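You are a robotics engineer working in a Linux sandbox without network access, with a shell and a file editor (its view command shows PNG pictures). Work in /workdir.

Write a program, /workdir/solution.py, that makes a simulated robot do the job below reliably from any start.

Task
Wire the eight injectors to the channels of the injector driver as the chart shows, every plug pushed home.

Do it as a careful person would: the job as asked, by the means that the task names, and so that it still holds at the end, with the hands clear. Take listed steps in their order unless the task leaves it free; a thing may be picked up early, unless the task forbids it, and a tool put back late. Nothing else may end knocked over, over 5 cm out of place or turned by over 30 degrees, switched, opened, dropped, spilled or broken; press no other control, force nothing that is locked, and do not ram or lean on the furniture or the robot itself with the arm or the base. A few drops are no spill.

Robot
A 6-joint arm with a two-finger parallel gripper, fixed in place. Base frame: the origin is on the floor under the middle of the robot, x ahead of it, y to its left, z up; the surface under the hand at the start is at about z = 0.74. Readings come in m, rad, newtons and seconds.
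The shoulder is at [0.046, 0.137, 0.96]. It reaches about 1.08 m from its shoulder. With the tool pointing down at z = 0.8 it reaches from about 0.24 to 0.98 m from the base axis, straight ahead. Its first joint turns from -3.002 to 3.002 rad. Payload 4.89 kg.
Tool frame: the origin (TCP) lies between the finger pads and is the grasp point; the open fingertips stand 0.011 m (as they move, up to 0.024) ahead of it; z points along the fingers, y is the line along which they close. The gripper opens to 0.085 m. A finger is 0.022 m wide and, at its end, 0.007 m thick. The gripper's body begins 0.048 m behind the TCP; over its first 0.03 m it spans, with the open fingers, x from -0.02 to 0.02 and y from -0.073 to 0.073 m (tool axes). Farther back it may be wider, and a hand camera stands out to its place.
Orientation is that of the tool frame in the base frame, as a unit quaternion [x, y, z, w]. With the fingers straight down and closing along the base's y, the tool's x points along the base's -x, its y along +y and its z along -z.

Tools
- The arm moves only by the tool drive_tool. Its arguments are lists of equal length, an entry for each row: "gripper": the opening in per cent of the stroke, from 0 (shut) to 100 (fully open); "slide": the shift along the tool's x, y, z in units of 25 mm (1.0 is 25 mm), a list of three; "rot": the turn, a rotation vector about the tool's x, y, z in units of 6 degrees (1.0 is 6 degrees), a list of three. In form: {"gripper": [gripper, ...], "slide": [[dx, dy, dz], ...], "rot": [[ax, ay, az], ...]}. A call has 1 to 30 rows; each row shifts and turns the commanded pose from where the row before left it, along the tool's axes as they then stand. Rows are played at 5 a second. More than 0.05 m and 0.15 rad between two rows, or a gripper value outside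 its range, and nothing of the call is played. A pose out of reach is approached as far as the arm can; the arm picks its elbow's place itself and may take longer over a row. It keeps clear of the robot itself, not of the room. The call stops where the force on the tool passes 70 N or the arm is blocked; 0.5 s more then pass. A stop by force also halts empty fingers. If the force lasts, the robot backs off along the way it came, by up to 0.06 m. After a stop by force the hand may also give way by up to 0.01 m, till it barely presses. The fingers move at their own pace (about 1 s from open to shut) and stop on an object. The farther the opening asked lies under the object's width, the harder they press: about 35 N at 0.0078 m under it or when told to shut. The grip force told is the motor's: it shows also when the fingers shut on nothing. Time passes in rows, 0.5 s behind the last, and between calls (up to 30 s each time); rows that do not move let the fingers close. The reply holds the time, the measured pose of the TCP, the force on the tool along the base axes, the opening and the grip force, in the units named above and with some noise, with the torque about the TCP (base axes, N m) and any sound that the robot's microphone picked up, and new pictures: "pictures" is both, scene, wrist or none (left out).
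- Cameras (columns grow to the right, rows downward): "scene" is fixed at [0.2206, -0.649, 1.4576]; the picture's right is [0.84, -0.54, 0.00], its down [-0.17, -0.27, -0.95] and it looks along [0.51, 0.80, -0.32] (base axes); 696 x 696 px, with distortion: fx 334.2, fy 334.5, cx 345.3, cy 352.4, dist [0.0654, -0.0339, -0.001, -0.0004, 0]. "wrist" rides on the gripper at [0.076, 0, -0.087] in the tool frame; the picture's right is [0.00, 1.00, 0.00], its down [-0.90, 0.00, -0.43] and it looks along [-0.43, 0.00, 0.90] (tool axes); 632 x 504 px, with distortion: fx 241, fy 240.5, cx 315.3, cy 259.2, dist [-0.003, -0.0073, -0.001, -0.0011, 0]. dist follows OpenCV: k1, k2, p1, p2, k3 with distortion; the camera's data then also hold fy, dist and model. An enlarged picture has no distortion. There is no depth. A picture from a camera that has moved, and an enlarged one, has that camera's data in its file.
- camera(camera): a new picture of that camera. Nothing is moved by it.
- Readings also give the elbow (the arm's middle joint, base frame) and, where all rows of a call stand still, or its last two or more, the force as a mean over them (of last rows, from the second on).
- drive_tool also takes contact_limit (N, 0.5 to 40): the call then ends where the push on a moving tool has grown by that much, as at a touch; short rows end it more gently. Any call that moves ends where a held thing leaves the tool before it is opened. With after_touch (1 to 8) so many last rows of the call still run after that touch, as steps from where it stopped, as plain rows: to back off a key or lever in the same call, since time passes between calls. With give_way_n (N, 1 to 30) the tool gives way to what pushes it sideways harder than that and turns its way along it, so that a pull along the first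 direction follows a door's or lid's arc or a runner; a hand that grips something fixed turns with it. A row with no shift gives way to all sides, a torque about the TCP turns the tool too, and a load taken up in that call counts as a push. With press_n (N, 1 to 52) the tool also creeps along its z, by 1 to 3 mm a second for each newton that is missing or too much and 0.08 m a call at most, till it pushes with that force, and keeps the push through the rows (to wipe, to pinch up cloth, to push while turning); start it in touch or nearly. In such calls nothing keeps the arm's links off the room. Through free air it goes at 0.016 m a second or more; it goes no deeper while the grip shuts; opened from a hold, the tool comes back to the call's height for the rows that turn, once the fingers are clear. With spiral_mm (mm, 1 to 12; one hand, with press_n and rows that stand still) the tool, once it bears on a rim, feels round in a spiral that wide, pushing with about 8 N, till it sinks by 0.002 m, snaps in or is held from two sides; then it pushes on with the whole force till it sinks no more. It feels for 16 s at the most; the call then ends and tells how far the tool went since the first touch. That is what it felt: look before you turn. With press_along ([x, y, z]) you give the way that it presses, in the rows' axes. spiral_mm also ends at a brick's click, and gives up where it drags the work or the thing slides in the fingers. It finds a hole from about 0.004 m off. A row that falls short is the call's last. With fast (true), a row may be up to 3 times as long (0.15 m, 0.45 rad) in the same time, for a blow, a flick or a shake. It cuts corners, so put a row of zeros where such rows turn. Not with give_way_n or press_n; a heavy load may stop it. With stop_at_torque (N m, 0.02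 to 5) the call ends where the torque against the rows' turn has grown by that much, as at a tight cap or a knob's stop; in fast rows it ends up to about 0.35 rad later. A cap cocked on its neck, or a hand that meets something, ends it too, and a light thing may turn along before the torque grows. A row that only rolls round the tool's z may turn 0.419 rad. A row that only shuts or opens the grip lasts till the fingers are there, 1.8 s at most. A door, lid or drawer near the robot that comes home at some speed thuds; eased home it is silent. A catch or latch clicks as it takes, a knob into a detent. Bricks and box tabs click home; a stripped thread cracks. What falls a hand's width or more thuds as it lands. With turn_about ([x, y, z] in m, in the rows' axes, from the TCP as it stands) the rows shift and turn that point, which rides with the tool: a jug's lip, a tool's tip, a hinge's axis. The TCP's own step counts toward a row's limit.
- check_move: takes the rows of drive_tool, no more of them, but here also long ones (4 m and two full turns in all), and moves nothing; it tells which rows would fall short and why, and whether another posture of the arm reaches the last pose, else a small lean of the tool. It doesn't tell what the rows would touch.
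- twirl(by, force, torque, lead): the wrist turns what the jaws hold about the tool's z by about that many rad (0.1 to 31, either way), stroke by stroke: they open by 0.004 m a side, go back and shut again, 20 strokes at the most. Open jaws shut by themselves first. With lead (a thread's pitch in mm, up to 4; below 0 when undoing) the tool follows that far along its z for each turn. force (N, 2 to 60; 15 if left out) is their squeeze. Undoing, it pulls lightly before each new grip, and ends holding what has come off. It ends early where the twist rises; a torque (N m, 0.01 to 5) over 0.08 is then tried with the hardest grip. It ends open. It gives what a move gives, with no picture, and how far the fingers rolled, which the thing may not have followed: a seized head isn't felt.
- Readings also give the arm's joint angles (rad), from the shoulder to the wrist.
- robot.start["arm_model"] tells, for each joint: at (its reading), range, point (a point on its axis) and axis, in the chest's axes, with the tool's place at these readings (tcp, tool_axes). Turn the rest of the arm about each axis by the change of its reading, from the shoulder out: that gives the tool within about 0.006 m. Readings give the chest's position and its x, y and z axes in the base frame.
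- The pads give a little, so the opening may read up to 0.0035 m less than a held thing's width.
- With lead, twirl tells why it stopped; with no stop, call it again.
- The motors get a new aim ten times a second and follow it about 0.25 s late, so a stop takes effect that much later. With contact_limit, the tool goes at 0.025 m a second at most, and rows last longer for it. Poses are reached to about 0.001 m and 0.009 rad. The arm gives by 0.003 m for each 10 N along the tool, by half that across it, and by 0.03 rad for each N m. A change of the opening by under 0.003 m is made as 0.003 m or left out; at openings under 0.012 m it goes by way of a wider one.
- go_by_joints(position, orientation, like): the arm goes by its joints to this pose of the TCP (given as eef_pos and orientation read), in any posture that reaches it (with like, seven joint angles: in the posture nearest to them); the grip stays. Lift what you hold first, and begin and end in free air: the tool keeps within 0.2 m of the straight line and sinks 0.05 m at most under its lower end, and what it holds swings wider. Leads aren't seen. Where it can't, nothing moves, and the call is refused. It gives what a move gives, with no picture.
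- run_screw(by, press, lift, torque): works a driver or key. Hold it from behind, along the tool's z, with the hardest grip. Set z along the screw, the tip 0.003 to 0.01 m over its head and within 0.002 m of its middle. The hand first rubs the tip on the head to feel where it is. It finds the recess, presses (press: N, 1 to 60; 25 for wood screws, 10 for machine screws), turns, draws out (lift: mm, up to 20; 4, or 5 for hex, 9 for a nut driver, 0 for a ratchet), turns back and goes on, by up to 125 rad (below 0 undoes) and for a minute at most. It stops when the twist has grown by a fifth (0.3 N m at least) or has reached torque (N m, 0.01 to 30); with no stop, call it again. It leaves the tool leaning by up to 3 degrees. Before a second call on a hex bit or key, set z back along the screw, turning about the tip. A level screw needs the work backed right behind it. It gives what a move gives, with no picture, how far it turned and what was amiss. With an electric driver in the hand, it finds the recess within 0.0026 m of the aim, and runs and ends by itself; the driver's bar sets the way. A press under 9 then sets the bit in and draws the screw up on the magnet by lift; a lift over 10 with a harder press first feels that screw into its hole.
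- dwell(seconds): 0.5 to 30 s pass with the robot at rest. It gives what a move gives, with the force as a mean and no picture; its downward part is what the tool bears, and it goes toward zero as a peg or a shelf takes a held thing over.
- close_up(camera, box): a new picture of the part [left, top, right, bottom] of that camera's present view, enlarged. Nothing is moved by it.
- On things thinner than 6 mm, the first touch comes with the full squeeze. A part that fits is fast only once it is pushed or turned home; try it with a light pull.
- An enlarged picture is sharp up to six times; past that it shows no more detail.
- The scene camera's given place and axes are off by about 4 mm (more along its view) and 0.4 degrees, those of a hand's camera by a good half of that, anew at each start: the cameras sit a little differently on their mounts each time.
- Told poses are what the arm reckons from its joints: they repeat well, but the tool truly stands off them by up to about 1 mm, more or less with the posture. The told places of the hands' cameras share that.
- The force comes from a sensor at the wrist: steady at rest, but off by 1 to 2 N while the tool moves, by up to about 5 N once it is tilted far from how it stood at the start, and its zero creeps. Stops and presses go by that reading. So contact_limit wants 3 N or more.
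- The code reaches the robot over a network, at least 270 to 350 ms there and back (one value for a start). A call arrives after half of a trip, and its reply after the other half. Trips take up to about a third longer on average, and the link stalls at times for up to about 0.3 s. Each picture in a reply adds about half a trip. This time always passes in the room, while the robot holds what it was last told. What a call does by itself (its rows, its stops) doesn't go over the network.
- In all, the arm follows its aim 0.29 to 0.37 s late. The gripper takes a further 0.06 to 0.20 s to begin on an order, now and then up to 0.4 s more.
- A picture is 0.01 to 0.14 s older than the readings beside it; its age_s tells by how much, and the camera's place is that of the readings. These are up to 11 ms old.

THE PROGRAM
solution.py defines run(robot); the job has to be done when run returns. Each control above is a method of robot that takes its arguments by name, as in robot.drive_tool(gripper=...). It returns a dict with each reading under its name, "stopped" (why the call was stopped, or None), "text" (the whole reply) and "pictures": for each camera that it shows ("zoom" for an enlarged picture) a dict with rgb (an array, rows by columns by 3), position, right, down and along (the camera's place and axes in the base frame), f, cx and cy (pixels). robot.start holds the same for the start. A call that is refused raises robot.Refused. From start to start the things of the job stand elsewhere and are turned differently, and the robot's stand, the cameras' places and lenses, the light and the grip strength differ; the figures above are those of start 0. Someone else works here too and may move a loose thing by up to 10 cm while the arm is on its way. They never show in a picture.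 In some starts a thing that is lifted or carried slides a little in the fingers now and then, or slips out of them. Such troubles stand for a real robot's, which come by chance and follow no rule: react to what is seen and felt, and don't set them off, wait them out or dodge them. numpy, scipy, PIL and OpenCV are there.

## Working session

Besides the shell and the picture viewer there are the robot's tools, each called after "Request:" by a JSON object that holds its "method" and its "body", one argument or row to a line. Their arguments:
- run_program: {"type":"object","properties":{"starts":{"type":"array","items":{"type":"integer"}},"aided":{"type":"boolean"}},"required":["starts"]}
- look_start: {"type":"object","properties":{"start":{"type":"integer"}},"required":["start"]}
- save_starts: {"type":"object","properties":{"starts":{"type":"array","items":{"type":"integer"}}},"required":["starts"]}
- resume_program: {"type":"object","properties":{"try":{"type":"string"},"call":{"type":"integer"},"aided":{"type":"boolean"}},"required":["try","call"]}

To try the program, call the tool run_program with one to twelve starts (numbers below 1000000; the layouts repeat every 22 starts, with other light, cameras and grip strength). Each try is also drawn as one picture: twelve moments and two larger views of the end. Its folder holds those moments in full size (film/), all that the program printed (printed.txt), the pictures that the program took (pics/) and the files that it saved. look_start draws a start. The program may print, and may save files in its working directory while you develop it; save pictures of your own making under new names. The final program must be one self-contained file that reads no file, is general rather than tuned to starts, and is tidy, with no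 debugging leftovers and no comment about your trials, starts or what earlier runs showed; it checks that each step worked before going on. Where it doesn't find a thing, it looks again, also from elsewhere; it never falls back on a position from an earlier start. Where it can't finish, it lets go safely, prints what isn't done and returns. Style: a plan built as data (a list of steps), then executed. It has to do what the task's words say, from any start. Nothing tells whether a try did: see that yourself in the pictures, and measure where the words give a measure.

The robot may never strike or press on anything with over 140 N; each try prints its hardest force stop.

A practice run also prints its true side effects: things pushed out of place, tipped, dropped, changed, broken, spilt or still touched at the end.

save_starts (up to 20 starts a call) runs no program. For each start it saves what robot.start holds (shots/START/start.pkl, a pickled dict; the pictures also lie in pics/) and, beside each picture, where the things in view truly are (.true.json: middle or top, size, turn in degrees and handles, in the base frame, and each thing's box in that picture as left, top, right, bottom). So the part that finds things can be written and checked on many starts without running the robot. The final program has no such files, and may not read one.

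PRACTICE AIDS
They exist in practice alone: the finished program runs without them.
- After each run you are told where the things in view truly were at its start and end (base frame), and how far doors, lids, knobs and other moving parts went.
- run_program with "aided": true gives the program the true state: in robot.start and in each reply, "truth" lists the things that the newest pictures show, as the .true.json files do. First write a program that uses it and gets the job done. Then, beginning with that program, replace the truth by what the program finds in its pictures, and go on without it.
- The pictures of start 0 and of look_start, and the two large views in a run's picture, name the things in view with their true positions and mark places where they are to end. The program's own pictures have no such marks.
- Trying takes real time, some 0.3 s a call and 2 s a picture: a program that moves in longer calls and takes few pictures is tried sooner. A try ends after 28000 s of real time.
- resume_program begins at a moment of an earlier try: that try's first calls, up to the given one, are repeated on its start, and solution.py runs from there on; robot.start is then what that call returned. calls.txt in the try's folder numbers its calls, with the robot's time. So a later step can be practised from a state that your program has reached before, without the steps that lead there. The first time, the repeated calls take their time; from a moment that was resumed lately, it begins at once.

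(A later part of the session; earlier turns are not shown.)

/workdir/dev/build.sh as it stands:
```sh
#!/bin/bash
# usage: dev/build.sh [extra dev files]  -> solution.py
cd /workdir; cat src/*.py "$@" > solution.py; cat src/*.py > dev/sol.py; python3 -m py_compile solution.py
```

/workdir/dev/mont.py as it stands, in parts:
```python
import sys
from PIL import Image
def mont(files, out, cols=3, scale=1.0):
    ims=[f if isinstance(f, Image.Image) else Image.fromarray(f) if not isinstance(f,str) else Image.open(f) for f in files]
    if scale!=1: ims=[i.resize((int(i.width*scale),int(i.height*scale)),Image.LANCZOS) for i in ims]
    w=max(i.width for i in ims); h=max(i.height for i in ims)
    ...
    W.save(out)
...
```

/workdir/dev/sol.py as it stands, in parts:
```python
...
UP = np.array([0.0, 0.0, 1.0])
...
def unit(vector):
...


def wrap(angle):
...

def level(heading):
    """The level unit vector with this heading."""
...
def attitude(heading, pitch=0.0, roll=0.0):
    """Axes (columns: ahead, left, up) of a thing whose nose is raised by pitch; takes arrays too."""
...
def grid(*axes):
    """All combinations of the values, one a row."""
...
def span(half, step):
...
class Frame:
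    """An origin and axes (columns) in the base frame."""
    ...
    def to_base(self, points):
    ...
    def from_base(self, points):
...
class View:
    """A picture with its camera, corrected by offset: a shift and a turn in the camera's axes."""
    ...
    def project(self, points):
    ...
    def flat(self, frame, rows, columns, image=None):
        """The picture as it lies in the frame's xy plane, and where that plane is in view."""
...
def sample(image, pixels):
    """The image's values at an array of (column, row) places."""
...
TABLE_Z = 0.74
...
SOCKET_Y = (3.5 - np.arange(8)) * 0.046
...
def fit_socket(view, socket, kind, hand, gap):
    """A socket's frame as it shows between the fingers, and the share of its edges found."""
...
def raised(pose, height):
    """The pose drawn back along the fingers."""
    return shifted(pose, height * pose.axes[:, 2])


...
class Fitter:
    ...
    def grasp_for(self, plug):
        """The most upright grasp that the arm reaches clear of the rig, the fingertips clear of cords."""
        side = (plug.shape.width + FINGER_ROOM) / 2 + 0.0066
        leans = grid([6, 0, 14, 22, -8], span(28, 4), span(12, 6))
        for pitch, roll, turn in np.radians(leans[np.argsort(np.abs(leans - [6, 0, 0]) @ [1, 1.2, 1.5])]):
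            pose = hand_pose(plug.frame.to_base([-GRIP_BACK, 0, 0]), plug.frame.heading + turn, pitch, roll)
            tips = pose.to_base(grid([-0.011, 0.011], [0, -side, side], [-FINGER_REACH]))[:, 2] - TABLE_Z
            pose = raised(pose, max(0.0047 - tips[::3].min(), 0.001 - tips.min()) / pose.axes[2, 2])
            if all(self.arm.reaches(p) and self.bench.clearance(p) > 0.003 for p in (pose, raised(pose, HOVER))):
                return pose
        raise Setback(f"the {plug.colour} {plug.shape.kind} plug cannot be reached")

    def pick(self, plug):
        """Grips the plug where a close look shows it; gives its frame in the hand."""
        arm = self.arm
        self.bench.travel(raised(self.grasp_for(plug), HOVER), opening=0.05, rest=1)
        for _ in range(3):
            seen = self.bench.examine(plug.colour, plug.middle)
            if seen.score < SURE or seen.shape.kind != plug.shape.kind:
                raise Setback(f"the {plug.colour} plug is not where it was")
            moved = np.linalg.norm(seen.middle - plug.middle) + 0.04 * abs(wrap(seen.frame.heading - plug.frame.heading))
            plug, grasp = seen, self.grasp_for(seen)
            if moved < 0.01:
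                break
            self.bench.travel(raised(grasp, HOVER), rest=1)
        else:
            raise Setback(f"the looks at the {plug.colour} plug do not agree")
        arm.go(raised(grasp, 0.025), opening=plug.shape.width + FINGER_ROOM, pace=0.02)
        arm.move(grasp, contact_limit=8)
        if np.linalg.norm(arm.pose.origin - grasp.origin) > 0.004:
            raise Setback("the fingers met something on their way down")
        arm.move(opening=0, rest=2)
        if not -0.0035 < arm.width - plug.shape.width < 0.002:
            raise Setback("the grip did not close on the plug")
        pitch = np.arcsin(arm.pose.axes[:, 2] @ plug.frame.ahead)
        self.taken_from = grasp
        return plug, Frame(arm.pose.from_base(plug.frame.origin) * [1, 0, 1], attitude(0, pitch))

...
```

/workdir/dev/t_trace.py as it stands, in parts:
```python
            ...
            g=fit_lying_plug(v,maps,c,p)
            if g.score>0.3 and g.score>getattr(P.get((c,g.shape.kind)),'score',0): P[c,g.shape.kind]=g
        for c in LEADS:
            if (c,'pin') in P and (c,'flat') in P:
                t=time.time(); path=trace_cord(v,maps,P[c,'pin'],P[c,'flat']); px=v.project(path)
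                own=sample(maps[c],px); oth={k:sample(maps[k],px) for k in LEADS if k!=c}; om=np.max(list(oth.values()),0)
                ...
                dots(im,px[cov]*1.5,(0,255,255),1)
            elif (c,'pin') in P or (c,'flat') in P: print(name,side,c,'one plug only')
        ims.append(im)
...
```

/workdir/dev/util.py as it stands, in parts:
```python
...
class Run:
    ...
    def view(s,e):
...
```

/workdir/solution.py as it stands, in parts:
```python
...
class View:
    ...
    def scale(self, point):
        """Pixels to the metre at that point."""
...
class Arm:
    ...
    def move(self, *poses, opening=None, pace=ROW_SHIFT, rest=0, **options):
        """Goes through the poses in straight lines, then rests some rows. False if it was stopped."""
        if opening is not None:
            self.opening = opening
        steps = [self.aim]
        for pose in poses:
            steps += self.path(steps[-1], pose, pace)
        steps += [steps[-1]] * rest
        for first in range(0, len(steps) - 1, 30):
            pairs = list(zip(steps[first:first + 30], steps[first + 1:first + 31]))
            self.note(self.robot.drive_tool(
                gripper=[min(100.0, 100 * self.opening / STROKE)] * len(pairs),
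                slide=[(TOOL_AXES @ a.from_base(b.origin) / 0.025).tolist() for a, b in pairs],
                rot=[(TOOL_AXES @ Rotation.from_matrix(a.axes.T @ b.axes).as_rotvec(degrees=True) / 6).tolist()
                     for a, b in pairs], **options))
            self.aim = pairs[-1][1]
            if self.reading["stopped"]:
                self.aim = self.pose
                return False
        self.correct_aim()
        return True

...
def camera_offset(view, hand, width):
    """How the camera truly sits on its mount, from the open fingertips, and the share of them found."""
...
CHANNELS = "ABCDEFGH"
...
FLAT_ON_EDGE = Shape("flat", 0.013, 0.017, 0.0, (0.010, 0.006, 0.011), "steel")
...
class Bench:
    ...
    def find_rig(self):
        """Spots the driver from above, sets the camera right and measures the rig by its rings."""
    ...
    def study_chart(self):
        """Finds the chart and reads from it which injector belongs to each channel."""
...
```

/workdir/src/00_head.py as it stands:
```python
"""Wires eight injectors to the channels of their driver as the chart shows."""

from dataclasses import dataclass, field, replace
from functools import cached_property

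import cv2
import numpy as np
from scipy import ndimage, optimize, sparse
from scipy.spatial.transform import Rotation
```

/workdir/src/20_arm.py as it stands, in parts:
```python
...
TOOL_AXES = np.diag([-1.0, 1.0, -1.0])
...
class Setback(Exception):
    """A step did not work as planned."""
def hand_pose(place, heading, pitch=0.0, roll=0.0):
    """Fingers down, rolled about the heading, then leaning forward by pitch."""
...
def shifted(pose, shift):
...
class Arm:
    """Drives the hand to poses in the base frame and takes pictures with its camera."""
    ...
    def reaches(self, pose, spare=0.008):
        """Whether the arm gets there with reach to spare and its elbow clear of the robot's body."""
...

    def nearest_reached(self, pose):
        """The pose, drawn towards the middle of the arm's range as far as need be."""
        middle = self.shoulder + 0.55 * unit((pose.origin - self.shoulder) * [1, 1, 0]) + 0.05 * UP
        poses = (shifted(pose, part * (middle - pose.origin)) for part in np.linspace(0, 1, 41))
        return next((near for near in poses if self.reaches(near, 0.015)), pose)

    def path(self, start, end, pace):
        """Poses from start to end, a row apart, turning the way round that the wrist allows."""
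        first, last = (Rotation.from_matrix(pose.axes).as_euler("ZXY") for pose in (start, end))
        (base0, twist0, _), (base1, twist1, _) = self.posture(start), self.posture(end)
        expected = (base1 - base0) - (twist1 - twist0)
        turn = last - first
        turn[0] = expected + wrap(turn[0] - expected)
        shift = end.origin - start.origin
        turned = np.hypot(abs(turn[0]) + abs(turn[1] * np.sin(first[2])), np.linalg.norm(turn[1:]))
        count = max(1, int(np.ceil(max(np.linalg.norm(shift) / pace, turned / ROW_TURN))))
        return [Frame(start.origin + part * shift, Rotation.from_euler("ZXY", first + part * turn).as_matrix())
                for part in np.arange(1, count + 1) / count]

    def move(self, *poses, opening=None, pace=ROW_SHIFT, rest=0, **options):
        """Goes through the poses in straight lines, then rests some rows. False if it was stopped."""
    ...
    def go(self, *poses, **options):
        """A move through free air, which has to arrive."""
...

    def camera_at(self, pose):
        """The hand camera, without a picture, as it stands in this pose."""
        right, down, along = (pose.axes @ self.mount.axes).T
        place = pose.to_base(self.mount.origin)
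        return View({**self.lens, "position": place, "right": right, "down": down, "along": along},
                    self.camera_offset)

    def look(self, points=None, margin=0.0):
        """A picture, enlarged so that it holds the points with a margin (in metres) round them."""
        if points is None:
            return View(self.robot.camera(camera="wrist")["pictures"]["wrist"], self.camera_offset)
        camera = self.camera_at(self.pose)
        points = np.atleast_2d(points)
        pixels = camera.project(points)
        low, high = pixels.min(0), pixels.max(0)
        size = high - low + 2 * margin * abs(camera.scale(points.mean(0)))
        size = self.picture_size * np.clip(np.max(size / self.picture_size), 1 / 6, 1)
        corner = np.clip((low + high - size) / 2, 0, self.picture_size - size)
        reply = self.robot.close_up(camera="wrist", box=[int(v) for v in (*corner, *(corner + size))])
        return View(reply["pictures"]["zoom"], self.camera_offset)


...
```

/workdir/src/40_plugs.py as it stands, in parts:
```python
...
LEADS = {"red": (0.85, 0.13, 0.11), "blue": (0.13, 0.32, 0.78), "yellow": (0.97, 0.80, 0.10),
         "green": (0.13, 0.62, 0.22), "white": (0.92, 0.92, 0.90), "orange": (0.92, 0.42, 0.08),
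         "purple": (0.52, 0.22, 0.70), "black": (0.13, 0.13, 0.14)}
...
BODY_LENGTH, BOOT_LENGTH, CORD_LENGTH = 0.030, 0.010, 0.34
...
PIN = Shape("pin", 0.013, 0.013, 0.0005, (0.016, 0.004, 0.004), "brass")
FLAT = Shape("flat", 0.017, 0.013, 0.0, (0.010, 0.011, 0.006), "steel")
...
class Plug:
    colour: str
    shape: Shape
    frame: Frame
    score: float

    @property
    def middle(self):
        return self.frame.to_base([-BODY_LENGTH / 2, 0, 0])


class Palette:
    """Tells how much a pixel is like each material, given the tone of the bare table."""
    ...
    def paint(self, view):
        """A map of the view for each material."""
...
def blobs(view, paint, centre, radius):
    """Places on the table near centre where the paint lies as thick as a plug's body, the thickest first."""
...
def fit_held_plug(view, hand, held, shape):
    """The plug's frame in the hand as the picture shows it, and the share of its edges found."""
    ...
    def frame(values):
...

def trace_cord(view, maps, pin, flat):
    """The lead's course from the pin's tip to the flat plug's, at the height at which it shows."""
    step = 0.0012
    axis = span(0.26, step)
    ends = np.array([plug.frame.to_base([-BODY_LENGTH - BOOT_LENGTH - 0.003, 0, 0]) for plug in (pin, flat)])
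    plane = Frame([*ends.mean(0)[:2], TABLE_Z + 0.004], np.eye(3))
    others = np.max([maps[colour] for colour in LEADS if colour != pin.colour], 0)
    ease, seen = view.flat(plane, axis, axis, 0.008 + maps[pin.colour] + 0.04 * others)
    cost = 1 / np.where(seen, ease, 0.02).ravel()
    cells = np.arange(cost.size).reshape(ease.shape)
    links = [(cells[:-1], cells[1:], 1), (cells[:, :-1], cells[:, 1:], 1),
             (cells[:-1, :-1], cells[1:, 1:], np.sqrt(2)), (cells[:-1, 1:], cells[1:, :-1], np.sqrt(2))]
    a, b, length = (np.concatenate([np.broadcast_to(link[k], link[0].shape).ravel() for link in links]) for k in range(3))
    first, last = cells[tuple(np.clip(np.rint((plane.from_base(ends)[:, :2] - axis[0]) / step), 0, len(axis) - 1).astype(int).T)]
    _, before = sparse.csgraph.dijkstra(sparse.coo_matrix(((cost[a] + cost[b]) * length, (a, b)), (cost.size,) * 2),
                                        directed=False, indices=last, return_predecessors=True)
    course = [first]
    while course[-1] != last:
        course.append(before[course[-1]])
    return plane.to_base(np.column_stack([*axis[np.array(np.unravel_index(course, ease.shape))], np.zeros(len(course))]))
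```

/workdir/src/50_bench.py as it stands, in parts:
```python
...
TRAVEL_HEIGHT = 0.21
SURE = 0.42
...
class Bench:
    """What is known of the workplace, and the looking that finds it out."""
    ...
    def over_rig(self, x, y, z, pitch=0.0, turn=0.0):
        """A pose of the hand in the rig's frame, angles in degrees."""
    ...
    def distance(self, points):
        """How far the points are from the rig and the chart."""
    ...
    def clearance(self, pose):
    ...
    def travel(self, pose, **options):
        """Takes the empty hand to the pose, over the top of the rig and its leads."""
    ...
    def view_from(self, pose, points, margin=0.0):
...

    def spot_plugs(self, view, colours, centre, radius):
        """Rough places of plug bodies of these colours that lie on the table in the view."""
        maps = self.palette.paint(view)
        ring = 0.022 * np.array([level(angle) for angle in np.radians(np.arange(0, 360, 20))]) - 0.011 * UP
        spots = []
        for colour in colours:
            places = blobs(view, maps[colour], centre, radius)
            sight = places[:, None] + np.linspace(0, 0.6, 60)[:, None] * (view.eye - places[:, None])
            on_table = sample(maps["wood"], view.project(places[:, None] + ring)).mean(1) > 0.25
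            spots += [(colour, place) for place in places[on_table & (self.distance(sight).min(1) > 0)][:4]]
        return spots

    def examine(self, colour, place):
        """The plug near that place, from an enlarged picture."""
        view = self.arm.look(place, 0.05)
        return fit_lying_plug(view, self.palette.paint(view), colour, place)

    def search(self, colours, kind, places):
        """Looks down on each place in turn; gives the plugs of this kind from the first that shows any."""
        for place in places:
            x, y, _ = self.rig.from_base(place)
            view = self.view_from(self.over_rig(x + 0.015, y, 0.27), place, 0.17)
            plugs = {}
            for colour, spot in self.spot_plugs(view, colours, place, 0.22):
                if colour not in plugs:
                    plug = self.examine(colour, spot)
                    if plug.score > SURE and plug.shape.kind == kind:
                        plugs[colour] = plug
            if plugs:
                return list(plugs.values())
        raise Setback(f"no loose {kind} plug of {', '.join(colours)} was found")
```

View /workdir/pics/a.png

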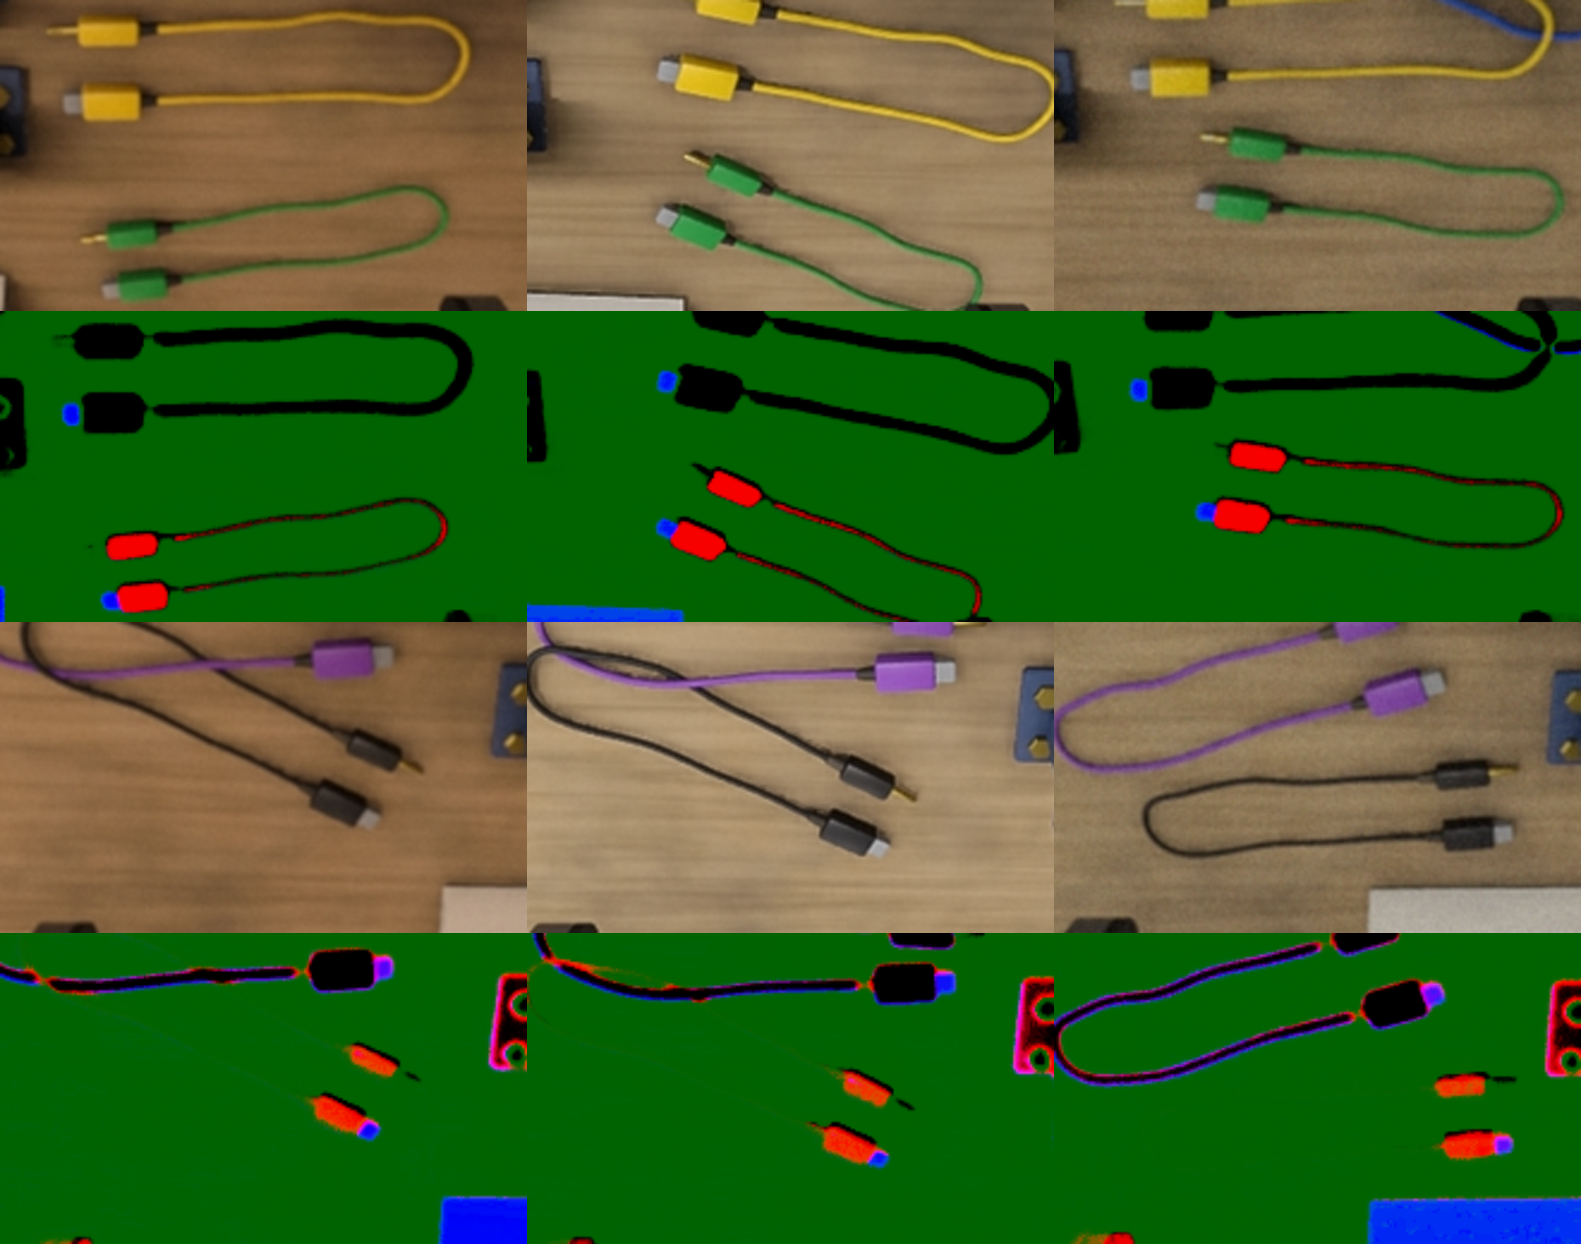

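```bash
cd /workdir && python3 - <<'EOF'
p='/workdir/src/40_plugs.py'; s=open(p).read()
s=s[:s.index("def trace_cord(")]
s+='''def cheapest_way(cost, first, last):
    """The rows and columns of the cheapest way between two cells of a map."""
    cells = np.arange(cost.size).reshape(cost.shape)
    links = [(cells[:-1], cells[1:], 1.0), (cells[:, :-1], cells[:, 1:], 1.0),
             (cells[:-1, :-1], cells[1:, 1:], np.sqrt(2)), (cells[:-1, 1:], cells[1:, :-1], np.sqrt(2))]
    a, b, length = (np.concatenate([np.broadcast_to(link[k], link[0].shape).ravel() for link in links])
                    for k in range(3))
    graph = sparse.coo_matrix(((cost.flat[a] + cost.flat[b]) * length, (a, b)), (cost.size, cost.size))
    _, onward = dijkstra(graph, directed=False, indices=cells[last], return_predecessors=True)
    way = [cells[first]]
    while way[-1] != cells[last]:
        way.append(onward[way[-1]])
    return np.unravel_index(way, cost.shape)


def trace_lead(view, maps, pin, flat):
    """Follows the cord between two plugs. Gives how far it runs from each before another lead lies
    over it, and whether it touches another lead at all."""
    step = 0.0012
    axis = span(0.26, step)
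    ends = np.array([plug.frame.to_base([-BODY_LENGTH - BOOT_LENGTH - 0.005, 0, 0]) for plug in (pin, flat)])
    plane = Frame([*ends.mean(0)[:2], TABLE_Z + 0.004], np.eye(3))
    paints = {colour: view.flat(plane, axis, axis, maps[colour])[0] for colour in LEADS}
    tone, seen = view.flat(plane, axis, axis)
    light = tone.max(2)
    dark = np.clip((cv2.morphologyEx(light, cv2.MORPH_CLOSE, np.ones((9, 9))) - light - 0.35) / 0.2, 0, 1)
    coloured = np.max([paint for colour, paint in paints.items() if colour not in ("black", "white")], 0)
    paints["black"] = np.maximum(paints["black"], dark) * (1 - coloured)
    own = paints.pop(pin.colour)
    other = np.max(list(paints.values()), 0)
    cells = np.clip(np.rint((plane.from_base(ends)[:, :2] - axis[0]) / step), 0, len(axis) - 1).astype(int)
    way = cheapest_way(1 / np.where(seen, 0.008 + own + 0.04 * other, 0.02), *map(tuple, cells))
    run = np.r_[0, np.cumsum(np.hypot(*np.diff(way)))] * step
    covered = ndimage.binary_opening((own[way] < 0.3) & (other[way] > 0.5), [1, 1]) & (np.minimum(run, run[-1] - run) > 0.003)
    beside = ndimage.maximum_filter(ndimage.grey_opening(other * (1 - own), 2), 7)[way]
    touches = covered.any() or (beside[8:-8] > 0.6).any() or abs(run[-1] - CORD_LENGTH) > 0.06
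    if not covered.any():
        return {"pin": np.inf, "flat": np.inf}, touches
    return {"pin": run[covered][0], "flat": run[-1] - run[covered][-1]}, touches


'''
open(p,'w').write(s)
p='/workdir/src/00_head.py'; s=open(p).read()
s=s.replace("from scipy.spatial.transform","from scipy.sparse.csgraph import dijkstra\nfrom scipy.spatial.transform")
open(p,'w').write(s)
p='/workdir/dev/t_trace.py'; s=open(p).read()
i=s.index("                t=time.time(); path="); j=s.index("            elif (c,'pin')")
s=s[:i]+"                fr,t=trace_lead(v,maps,P[c,'pin'],P[c,'flat']); print(name[4:],side,c,np.round(list(fr.values()),3),t,round(P[c,'pin'].score,2),round(P[c,'flat'].score,2))\n"+s[j:]
s=s.replace("g.score>0.3 ","g.score>0.38 ")
open(p,'w').write(s)
EOF
dev/build.sh && python3 dev/t_trace.py
```

```text
start10 left red [inf inf] True 0.73 0.77
start10 left blue [0.299 0.04 ] True 0.77 0.91
start10 left yellow [inf inf] False 0.54 0.71
009_start10 left green one plug only
009_start10 left black one plug only
start10 right white [inf inf] True 0.87 0.86
start10 right orange [inf inf] True 0.63 0.63
start10 right purple [inf inf] False 0.81 0.8
009_start10 right black one plug only
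start13 left red [inf inf] False 0.67 0.78
start13 left blue [inf inf] False 0.65 0.85
start13 left yellow [inf inf] False 0.55 0.67
start13 left green [0.01  0.008] True 0.39 0.49
009_start13 left black one plug only
start13 right white [inf inf] False 0.81 0.79
start13 right orange [inf inf] True 0.73 0.77
start13 right purple [0.208 0.126] True 0.79 0.82
start3 left red [inf inf] True 0.73 0.77
start3 left blue [0.304 0.033] True 0.68 0.86
start3 left yellow [inf inf] False 0.51 0.74
start3 left green [0.181 0.176] True 0.52 0.56
009_start3 left black one plug only
start3 right white [inf inf] False 0.84 0.87
start3 right orange [inf inf] False 0.66 0.69
start3 right purple [0.188 0.154] True 0.79 0.81
009_start3 right black one plug only
start4 left red [0.007 0.008] True 0.73 0.78
start4 left blue [inf inf] False 0.56 0.84
start4 left yellow [inf inf] False 0.56 0.73
start4 left green [inf inf] True 0.42 0.56
009_start4 left black one plug only
start4 right white [0.028 0.004] True 0.67 0.7
start4 right orange [inf inf] True 0.73 0.78
start4 right purple [0.136 0.216] True 0.77 0.84
009_start4 right black one plug only
start7 left red [inf inf] False 0.64 0.77
start7 left blue [0.005 0.005] True 0.59 0.85
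009_start7 left yellow one plug only
start7 left green [inf inf] False 0.4 0.57
009_start7 left black one plug only
start7 right white [inf inf] False 0.88 0.88
start7 right orange [inf inf] False 0.74 0.78
start7 right purple [inf inf] False 0.66 0.79
```

```bash
cd /workdir && python3 - <<'EOF'
p='/workdir/src/20_arm.py'; s=open(p).read()
i=s.index("    def nearest_reached("); j=s.index("    def path(")
s=s[:i]+'''    def nearest_reached(self, pose, most_lean=0):
        """The pose, leaning out by up to so many degrees and drawn towards the middle of the arm's
        range as far as need be."""
        out = unit((pose.origin - self.shoulder) * [1, 1, 0])
        inward = self.shoulder + 0.55 * out + 0.05 * UP - pose.origin
        poses = (Frame(pose.origin + part * inward, Rotation.from_rotvec(lean * np.cross(out, UP)).as_matrix() @ pose.axes)
                 for part, lean in grid(np.linspace(0, 1, 41), np.radians(np.arange(0, most_lean + 1, 10))))
        return next((near for near in poses if self.reaches(near, 0.015)), pose)

'''+s[j:]
open(p,'w').write(s)

p='/workdir/src/50_bench.py'; s=open(p).read()
s=s[:s.index("    def search(")]
s+='''    def overlook(self, x, y):
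        """A picture from above of the table round that place of the rig's frame."""
        place = self.rig.to_base([x, y, 0])
        view = self.view_from(self.over_rig(x + 0.015, y, 0.27), place, 0.17)
        return view, self.palette.paint(view), place

    def loose_plugs(self, view, maps, place, colours):
        """Yields the plugs, by kind, of each lead that shows, the lead nearest the table's front first."""
        spots = self.spot_plugs(view, maps, colours, place, 0.24)
        for colour in sorted(spots, key=lambda colour: self.rig.from_base(spots[colour][:2])[:, 0].mean()):
            plugs = {}
            for spot in spots[colour]:
                if len(plugs) < 2 and all(np.linalg.norm(spot - plug.middle) > 0.015 for plug in plugs.values()):
                    plug = self.examine(colour, spot)
                    if plug.score > SURE:
                        plugs.setdefault(plug.shape.kind, plug)
            if plugs:
                yield plugs

    def lead_ends(self, plugs):
        """For each of a lead's plugs: how far the cord runs from it uncovered, and whether it lies apart."""
        if len(plugs) < 2:
            return [(plug, 0.0, False) for plug in plugs.values()]
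        extent = [plug.frame.to_base([x, 0, 0]) for plug in plugs.values() for x in (0, -0.2)]
        view = self.arm.look(extent, 0.025)
        runs, touches = trace_lead(view, self.palette.paint(view), plugs["pin"], plugs["flat"])
        return [(plug, runs[kind], not touches) for kind, plug in plugs.items()]

    def free_place(self, view, maps, colour, index):
        """A bare place before the driver, outside that channel, for a hanging lead to come down on."""
        side = np.sign(SOCKET_Y[index])
        places = grid([-0.11, -0.09, -0.13], SOCKET_Y[index] + side * np.arange(0.06, 0.2, 0.01), [0])
        clutter = np.max([maps[other] for other in LEADS if other != colour], 0)
        around = self.rig.to_base(places[:, None] + grid(span(0.05, 0.003), span(0.055, 0.003), [0.005]))
        cost = sample(clutter, view.project(around)).mean(1) + 0.1 * np.linalg.norm(places - places[3], axis=1)
        return places[cost.argmin()]


'''
i=s.index("    def spot_plugs("); j=s.index("    def examine(")
s=s[:i]+'''    def spot_plugs(self, view, maps, colours, centre, radius):
        """Rough places of plug bodies that lie on the table in the view, by colour."""
        ring = 0.022 * np.array([level(angle) for angle in np.radians(np.arange(0, 360, 20))]) - 0.011 * UP
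        spots = {}
        for colour in colours:
            places = blobs(view, maps[colour], centre, radius)
            sight = places[:, None] + np.linspace(0, 0.6, 60)[:, None] * (view.eye - places[:, None])
            on_table = sample(maps["wood"], view.project(places[:, None] + ring)).mean(1) > 0.25
            spots[colour] = places[on_table & (self.distance(sight).min(1) > 0)][:4]
        return {colour: places for colour, places in spots.items() if len(places)}

'''+s[j:]
open(p,'w').write(s)
EOF
cat > src/60_skills.py <<'EOF'
# --------------------------------------------------------------------------- handling plugs

GRIP_BACK, FINGER_REACH, FINGER_ROOM = 0.018, 0.0236, 0.009
HOVER, STANDOFF, HOIST_HEIGHT = 0.06, 0.012, 0.5
CARRY_PACE = 0.03
GIVE = 0.00032


def raised(pose, height):
    """The pose drawn back along the fingers."""
    return shifted(pose, height * pose.axes[:, 2])


class Hand:
    """Takes plugs off the table, carries them and pushes them home."""

    def __init__(self, bench):
        self.bench, self.arm = bench, bench.arm
        self.plug = self.held = None
        self.way_back = []

    def pose_for(self, target):
        """The hand's pose that puts the held plug on the target frame."""
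        axes = target.axes @ self.held.axes.T
        return Frame(target.origin - axes @ self.held.origin, axes)

    def laying_pose(self, place):
        """The hand's pose that holds the plug just over a place of the rig's frame, facing the rig."""
        return self.bench.over_rig(*place[:2], FINGER_REACH + 0.011, 6)

    def grasp_for(self, plug):
        """The most upright grasp that the arm reaches clear of the rig, the fingertips clear of cords."""
        side = (plug.shape.width + FINGER_ROOM) / 2 + 0.0066
        leans = grid([6, 0, 14, 22, -8], span(28, 4), span(12, 6))
        for pitch, roll, turn in np.radians(leans[np.argsort(np.abs(leans - [6, 0, 0]) @ [1, 1.2, 1.5])]):
            pose = hand_pose(plug.frame.to_base([-GRIP_BACK, 0, 0]), plug.frame.heading + turn, pitch, roll)
            tips = pose.to_base(grid([-0.011, 0.011], [0, -side, side], [-FINGER_REACH]))[:, 2] - TABLE_Z
            pose = raised(pose, max(0.0047 - tips[::3].min(), 0.001 - tips.min()) / pose.axes[2, 2])
            if all(self.arm.reaches(p) and self.bench.clearance(p) > 0.003 for p in (pose, raised(pose, HOVER))):
                return pose
        raise Setback(f"the {plug.name} cannot be reached")

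    def pick(self, plug):
        """Grips the plug where a close look shows it."""
        arm = self.arm
        self.bench.travel(raised(self.grasp_for(plug), HOVER), opening=0.05, rest=1)
        for _ in range(3):
            seen = self.bench.examine(plug.colour, plug.middle)
            if seen.score < SURE or seen.shape.kind != plug.shape.kind:
                raise Setback(f"the {plug.name} is not where it was")
            turned = abs(wrap(seen.frame.heading - plug.frame.heading))
            moved = np.linalg.norm(seen.middle - plug.middle) + 0.04 * turned
            plug, grasp = seen, self.grasp_for(seen)
            if moved < 0.01:
                return self.grip(plug, grasp)
            self.bench.travel(raised(grasp, HOVER), rest=1)
        raise Setback(f"the looks at the {plug.name} do not agree")

    def grip(self, plug, grasp):
        arm = self.arm
        arm.go(raised(grasp, 0.025), opening=plug.shape.width + FINGER_ROOM, pace=0.02)
        arm.move(grasp, contact_limit=8)
        if np.linalg.norm(arm.pose.origin - grasp.origin) > 0.004:
            raise Setback("the fingers met something on their way down")
        arm.move(opening=0, rest=2)
        if not -0.0025 < arm.width - plug.shape.width < 0.002:
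            raise Setback(f"the grip did not close on the {plug.name}")
        pitch = np.arcsin(arm.pose.axes[:, 2] @ plug.frame.ahead)
        self.plug, self.held = plug, Frame(arm.pose.from_base(plug.frame.origin) * [1, 0, 1], attitude(0, pitch))
        self.way_back = [raised(grasp, 0.002)]

    def carry(self, *poses, **options):
        """Goes through the poses with the plug, and keeps them as the way back."""
        self.way_back += poses
        self.arm.go(*poses, **{"pace": CARRY_PACE, **options})

    def round_corner(self, height, most_lean=0):
        """The stop that takes a plug from beside the rig to its front, if it needs one."""
        x, y, _ = self.bench.rig.from_base(self.plug.middle)
        if x < -0.04 or abs(y) < 0.19:
            return []
        turn = np.degrees(wrap(self.plug.frame.heading - self.bench.rig.heading))
        stop = self.bench.over_rig(-0.07, np.sign(y) * max(abs(y), 0.25), height, 6, turn)
        return [self.arm.nearest_reached(stop, most_lean)]

    def draw_to(self, place):
        """Draws the lead over the table till the held plug is low over that place."""
        self.carry(raised(self.arm.aim, 0.035), *self.round_corner(0.07), raised(self.laying_pose(place), 0.025))

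    def hoist_to(self, place):
        """Lifts the lead till it hangs free of all others, and lets it down at that place."""
        arm, low = self.arm, self.laying_pose(place)
        rising = [shifted(arm.aim, height * UP) for height in np.linspace(0.1, HOIST_HEIGHT, 5)]
        sinking = [shifted(low, height * UP) for height in np.linspace(0.4, 0.1, 4)]
        rising, sinking = ([arm.nearest_reached(pose, 60) for pose in poses] for poses in (rising, sinking))
        self.carry(raised(arm.aim, 0.03), *rising, rest=3)
        self.carry(*self.round_corner(HOIST_HEIGHT, 60), sinking[0], rest=4)
        self.way_back = [low]
        self.carry(*sinking[1:], raised(low, 0.025), pace=0.02)

    def bring_before(self, index):
        """Brings the held plug up before its socket."""
        bench, shape = self.bench, self.plug.shape
        if shape.kind == "pin":
            self.way_back = [self.laying_pose([-0.09, SOCKET_Y[index] + 0.04 * np.sign(SOCKET_Y[index])])]
            stops = [bench.over_rig(-0.075, SOCKET_Y[index], 0.06, 6)]
        else:
            stops = [raised(self.arm.aim, 0.035), *self.round_corner(0.07)]
            stops += [shifted(stops[-1], 0.07 * UP), bench.over_rig(0.01, SOCKET_Y[index], TRAVEL_HEIGHT, 6)]
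        before = shifted(bench.socket(shape.kind, index), -(shape.contact[0] + STANDOFF) * bench.rig.ahead)
        self.carry(stops[0], *map(self.arm.nearest_reached, stops[1:]), self.pose_for(before), rest=1)

    def line_up(self, index):
        """Measures the socket and the plug in the fingers in one picture; gives the socket's frame."""
        arm, shape = self.arm, self.plug.shape
        socket = self.bench.socket(shape.kind, index)
        view = arm.look([socket.origin, arm.pose.to_base(self.held.to_base([-0.04, 0, 0]))], 0.012)
        seen, found = fit_socket(view, socket, shape.kind, arm.pose, arm.width)
        socket = seen if found > 0.4 else socket
        self.held, found = fit_held_plug(view, arm.pose, self.held, shape)
        if found < 0.55 or self.held.origin[0] < 0.0125 or abs(self.held.pitch + 0.1) > 0.25:
            raise Setback(f"the {self.plug.name} has shifted in the fingers")
        return socket

    def advance(self, socket, depth, pace):
        """Aims the plug's shoulder at that depth in the socket; gives the depth reached and the push."""
        arm = self.arm
        if not arm.move(self.pose_for(shifted(socket, depth * socket.ahead)), pace=pace, rest=2):
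            raise Setback(f"the arm stopped: {arm.reading['stopped']}")
        return socket.from_base(arm.pose.to_base(self.held.origin))[0], -arm.force @ socket.ahead

    def feel_in(self, socket):
        """Feels for the opening round where the contact bears; gives the socket's frame as felt."""
        arm = self.arm
        arm.move(rest=3, press_n=13, spiral_mm=4, press_along=(TOOL_AXES @ (socket.ahead @ arm.pose.axes)).tolist())
        arm.aim = shifted(arm.pose, -GIVE * arm.force)
        at = socket.from_base(arm.pose.to_base(self.held.origin))
        if at[0] < 0.003 - self.plug.shape.contact[0] or np.hypot(*at[1:]) > 0.005:
            raise Setback(f"the {self.plug.name} missed its socket")
        return Frame(socket.to_base(at * [0, 1, 1]), socket.axes)

    def push_home(self, index):
        """Enters the contact in its socket and pushes till the plug clicks."""
        arm, length = self.arm, self.plug.shape.contact[0]
        socket = self.line_up(index)
        clicks = arm.heard("snap")
        self.advance(socket, -length - 0.003, 0.005)
        if self.advance(socket, -length + 0.005, 0.003)[1] > 11:
            socket = self.feel_in(socket)
        for push in (22, 32, 42, 52):
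            depth, _ = self.advance(socket, push * GIVE, 0.004)
            if arm.heard("snap") > clicks:
                self.advance(socket, depth + 0.001, 0.005)
                return self.let_go()
        raise Setback(f"the {self.plug.name} did not click")

    def let_go(self):
        arm = self.arm
        arm.move(opening=max(arm.width, PIN.width) + FINGER_ROOM, rest=2)
        self.plug = self.held = None
        arm.move(arm.nearest_reached(raised(arm.aim, 0.05)))

    def lay_down(self):
        """Takes the plug back the way it came, to the last place where it can lie, and lets go."""
        arm = self.arm
        nearest = np.argmin([np.linalg.norm(pose.origin - arm.pose.origin) for pose in self.way_back])
        stops = self.way_back[nearest::-1]
        if len(stops) == 1 or arm.move(*stops[:-1], pace=CARRY_PACE):
            arm.move(stops[-1], contact_limit=6)
        self.let_go()

    def come_free(self):
        """Ends whatever the hand was about, so that it is empty and clear."""
        if self.plug is not None and self.arm.width > 0.008:
            self.lay_down()
        elif self.arm.opening < 0.04:
            self.let_go()


EOF
cat > src/70_job.py <<'EOF'
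# --------------------------------------------------------------------------- the job

class Job:
    """The steps of the wiring, and what has been done of it."""

    def __init__(self, robot):
        self.arm = Arm(robot)
        self.bench = Bench(self.arm)
        self.hand = Hand(self.bench)
        self.lead_in = {}
        self.tries = Counter()

    def choose_plug(self, channel):
        """The plug by which a loose lead comes away best, whether that lead can be drawn over the
        table, and a free place for it before the channel."""
        bench, side = self.bench, np.sign(SOCKET_Y[channel])
        loose = [colour for colour in LEADS if colour not in self.lead_in.values()]
        options, traced, front = [], set(), None
        for near_side in (side, -side):
            for x, y in ((-0.06, 0.22), (0.14, 0.31), (-0.1, 0.38)):
                view, maps, place = bench.overlook(x, near_side * y)
                front = front or (view, maps)
                for plugs in bench.loose_plugs(view, maps, place, [colour for colour in loose if colour not in traced]):
                    if not any(near_side * bench.rig.from_base(plug.middle)[1] > -0.03 for plug in plugs.values()):
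                        continue
                    first = not options
                    for plug, run, apart in bench.lead_ends(plugs):
                        kind, (x, y, _) = plug.shape.kind, bench.rig.from_base(plug.middle)
                        merit = min(run, 0.5) + 0.05 * (kind == "pin") - 0.2 * self.tries[plug.name]
                        options.append((merit, plug, first and apart and near_side == side and (x < -0.02 or abs(y) > 0.22)))
                    if len(plugs) == 2:
                        traced.add(plug.colour)
                    if max(option[0] for option in options) > 0.52:
                        break
                if options and max(option[0] for option in options) > 0.52:
                    break
            if options:
                _, plug, free = max(options, key=lambda option: option[0])
                return plug, free, bench.free_place(*front, plug.colour, channel)
        raise Setback("no loose lead was found")

    def plug_channel(self, channel):
        """Takes a loose lead and pushes its pin plug into the channel."""
        hand = self.hand
        for _ in range(4):
            plug, free, place = self.choose_plug(channel)
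            self.tries[plug.name] += 1
            hand.pick(plug)
            if plug.shape.kind == "pin":
                break
            hand.hoist_to(place)
            hand.lay_down()
        else:
            raise Setback("no pin plug came free")
        self.tries[plug.name] -= 1
        if free:
            hand.draw_to([-0.075, SOCKET_Y[channel]])
        else:
            hand.hoist_to(place)
        hand.bring_before(channel)
        hand.push_home(channel)
        self.lead_in[channel] = plug.colour

    def find_flat(self, channel):
        bench, side = self.bench, np.sign(SOCKET_Y[channel])
        for x, y in ((-0.08, SOCKET_Y[channel] + side * 0.12), (0.08, side * 0.3), (-0.1, SOCKET_Y[channel] - side * 0.1)):
            view, maps, place = bench.overlook(x, y)
            for plugs in bench.loose_plugs(view, maps, place, [self.lead_in[channel]]):
                if "flat" in plugs:
                    return plugs["flat"], bench.free_place(view, maps, self.lead_in[channel], channel)
        raise Setback("the flat plug was not found")

    def plug_injector(self, channel):
        """Pushes the flat plug of the channel's lead into the injector that the chart gives."""
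        hand, injector = self.hand, self.bench.wiring[channel]
        for _ in range(3):
            plug, place = self.find_flat(channel)
            hand.pick(plug)
            if hand.plug.shape is FLAT:
                hand.bring_before(injector)
                return hand.push_home(injector)
            hand.draw_to(place)
            hand.let_go()
        raise Setback("the flat plug does not lie flat")


EOF
python3 - <<'EOF'
p='/workdir/src/20_arm.py'; s=open(p).read()
s=s.replace('''    def camera_at(''','''    def heard(self, sound):
        """How often that sound has been heard so far."""
        return sum(line.count(sound) for line in self.sounds)

    def camera_at(''')
s=s.replace('''            return View(self.robot.camera(camera="wrist")["pictures"]["wrist"], self.camera_offset)''','''            return View(self.robot.camera(camera="wrist")["pictures"]["wrist"], self.camera_offset)''')
open(p,'w').write(s)
p='/workdir/src/40_plugs.py'; s=open(p).read()
s=s.replace('''    @property
    def middle(self):''','''    @property
    def name(self):
        return f"{self.colour} {self.shape.kind} plug"

    @property
    def middle(self):''')
open(p,'w').write(s)
p='/workdir/src/00_head.py'; s=open(p).read()
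s=s.replace("from dataclasses import dataclass, field, replace","from collections import Counter\nfrom dataclasses import dataclass")
open(p,'w').write(s)
EOF
cat dev/build.sh
```

```text
#!/bin/bash
# usage: dev/build.sh [extra dev files]  -> solution.py
cd /workdir; cat src/*.py "$@" > solution.py; cat src/*.py > dev/sol.py; python3 -m py_compile solution.py
```

```bash
cd /workdir && cat >> src/70_job.py <<'EOF'
def wiring_order(wiring):
    """The channels from the middle outwards, so that no loop hangs in the way; long crossings late."""
    sides, order = [[3, 2, 1, 0], [4, 5, 6, 7]], []
    while any(sides):
        order.append(min(filter(None, sides), key=lambda side: abs(wiring[side[0]] - side[0])).pop(0))
    return order


EOF
cat > dev/hooks.py <<'EOF'


# ---- dev hooks
import pickle, sys, traceback
LOG = []; G = {}
TR = open('trace.txt', 'w')
def T(*a): print(f"{G['p'].t:6.1f} c{G['p'].n} p{len(LOG)-1}", *a, file=TR, flush=True)
class Proxy:
    def __init__(s, robot): s.r = robot; s.n = 0; s.start = robot.start; s.t = 0; s.last = None; G['p'] = s
    def __getattr__(s, name):
        f = getattr(s.r, name)
        def call(**k):
            s.n += 1; r = f(**k); s.t = r.get('t', s.t); s.last = r
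            h = [l for l in r['text'].splitlines() if l.startswith('heard')]
            if h and name != 'drive_tool': T('   SOUND in', name, h)
            return r
        return call
def callers(n=4):
    fr = sys._getframe(2); names = []
    while fr and len(names) < n: names.append(fr.f_code.co_name); fr = fr.f_back
    return names
def R(p): return np.round(G['b'].rig.from_base(p)*1000).astype(int).tolist() if G['b'].rig else np.round(p, 3).tolist()
def H(fr): return round(np.degrees(wrap(fr.heading - G['b'].rig.heading))) if G['b'].rig else 0
def wrapf(owner, name, after):
    f = owner[name] if isinstance(owner, dict) else getattr(owner, name)
    def g(*a, **k):
        r = f(*a, **k); after(r, *a, **k); return r
    if isinstance(owner, dict): owner[name] = g
    else: setattr(owner, name, g)
def note(**k): LOG[-1].update(k)
def a_look(v, self, points=None, margin=0.0):
    LOG.append(dict(n=self.robot.n, who=callers(5)[1:], pose=(self.pose.origin, self.pose.axes), width=self.width, offset=self.camera_offset.copy(), points=points))
wrapf(Arm, 'look', a_look)
def a_move(ok, self, *poses, **k):
    who = [w for w in callers(7)[1:] if w not in ('g', 'go', 'carry', 'travel')][0]
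    h = [l for l in self.reading['text'].splitlines() if l.startswith('heard')]
    if who == 'advance' and ok and not [x for x in h if 'snap' not in x]: return
    if who in ('view_from',) and ok and not h and np.linalg.norm(self.force) < 3: return
    T('   mv', who, R(self.pose.origin), H(self.pose), 'F', (self.force @ G['b'].rig.axes).round(1).tolist() if G['b'].rig else '', 'w', round(self.width*1e3, 1), *h, self.reading['stopped'] or '')
    if 'spiral_mm' in k: T('   TEXT', self.reading['text'][:600].replace('\n', ' | '))
wrapf(Arm, 'move', a_move)
wrapf(Palette, '__init__', lambda r, self, wood: setattr(self, 'wood', wood))
wrapf(Bench, '__init__', lambda r, self, arm: G.update(b=self))
wrapf(Bench, 'examine', lambda p, *a: (note(colour=p.colour, plug=(p.shape, p.frame.origin, p.frame.axes, p.score)[1:], kind=p.shape.kind, edge=p.shape is FLAT_ON_EDGE), T('  saw', p.name, 'EDGE' if p.shape is FLAT_ON_EDGE else '', R(p.middle), H(p.frame), round(p.score, 2))))
wrapf(globals(), 'trace_lead', lambda r, v, m, pin, flat: (note(colour=pin.colour, ends=[(p.frame.origin, p.frame.axes) for p in (pin, flat)]), T('  trace', pin.colour, np.round(list(r[0].values()), 3), 'touches' if r[1] else 'apart')))
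wrapf(globals(), 'fit_socket', lambda r, v, s, kind, *a: T('  socket', kind, (s.from_base(r[0].origin)*1e3).round(1), round(r[1], 2)))
def a_held(r, v, hand, held, sh):
    note(held=(held.origin, held.axes), kind=sh.kind); tip = [sh.contact[0], 0, 0]
    T('  held', sh.kind, (held.origin*1e3).round(1), 'tip', ((held.from_base(r[0].to_base(tip)) - tip)*1e3).round(1), Rotation.from_matrix(held.axes.T @ r[0].axes).as_euler('ZYX', degrees=True).round(1), round(r[1], 2))
wrapf(globals(), 'fit_held_plug', a_held)
wrapf(Hand, 'advance', lambda r, self, s, d, pace: T('   adv', round(d*1e3, 1), (s.from_base(self.arm.pose.to_base(self.held.origin))*1e3).round(1), (self.arm.force @ s.axes).round(1), round(self.arm.width*1e3, 1), *[l for l in self.arm.reading['text'].splitlines() if l.startswith('heard')]))
wrapf(Job, 'choose_plug', lambda r, self, ch: T(' chose', r[0].name, 'draw' if r[1] else 'hoist', np.round(np.array(r[2])*1e3)))
def save():
    bench = G['b']; fr = lambda f: None if f is None else (f.origin, f.axes)
    pickle.dump(dict(log=LOG, rig=fr(bench.rig), chart=fr(bench.chart), wood=getattr(bench.palette, 'wood', None)), open('log.pkl', 'wb'))
def scene(arm, point, half=0.25, tag=''):
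    cam = View(arm.robot.start['pictures']['scene']); u, v = cam.project(point); r = max(58, half*cam.scale(point))
    u, v = np.clip([u, v], r, 695 - r)
    arm.robot.close_up(camera='scene', box=[int(u-r), int(v-r), int(u+r), int(v+r)])
    LOG.append(dict(n=arm.robot.n, who=['scene' + tag, '', '', ''], pose=(arm.pose.origin, arm.pose.axes), width=arm.width, offset=np.zeros(6), points=None))
EOF
cat > dev/full2.py <<'EOF'
_lu = Hand.line_up
OFF = {}
def line_up(self, index):
    s = _lu(self, index); d = OFF.pop((self.plug.shape.kind, index), None)
    return s if d is None else Frame(s.to_base(d), s.axes)
Hand.line_up = line_up
def run(robot):
    job = Job(Proxy(robot)); b = job.bench; bad = []
    def attempt(f, ch):
        for k in range(4):
            T('STEP', f.__name__, CHANNELS[ch])
            try: return f(ch)
            except Setback as e:
                T('SETBACK', e); bad.append(f'{f.__name__[5:9]} {CHANNELS[ch]} p{len(LOG)-1}: {str(e)[:60]}'); scene(job.arm, b.rig.to_base([-0.03, 0, 0.1]), 0.35); job.hand.come_free()
        raise Setback('gave up')
    try:
        b.find_rig(); b.study_chart()
        k = int(b.rig.origin[0]*1e4) % 4
        d = np.array([[0, 0.003, 0], [0, 0, 0.003], [0, 0, -0.003], [0, -0.002, 0.002]][k]); OFF['pin', 4] = d; OFF['flat', 3] = d; T('OFFSET', d)
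        for ch in wiring_order(b.wiring):
            attempt(job.plug_channel, ch); attempt(job.plug_injector, ch)
        print('ALL DONE')
    except Exception: traceback.print_exc(file=TR); print(traceback.format_exc().splitlines()[-1])
    try:
        b.view_from(b.over_rig(-0.1, 0, 0.3, 20), b.rig.to_base([-0.02, 0, 0.08]), 0.2)
    except Exception: traceback.print_exc(file=TR)
    print('snaps', job.arm.heard('snap'), 'pops', job.arm.heard('pop'), *bad[:4], sep='; ')
    save()
EOF
dev/build.sh dev/hooks.py dev/full2.py && python3 -m pyflakes solution.py 2>/dev/null | head; sed -i 's/e\[.who.\]\[0\]}"/e['"'who'"'][0]}"/' dev/util.py; nproc
```

```text
2
```

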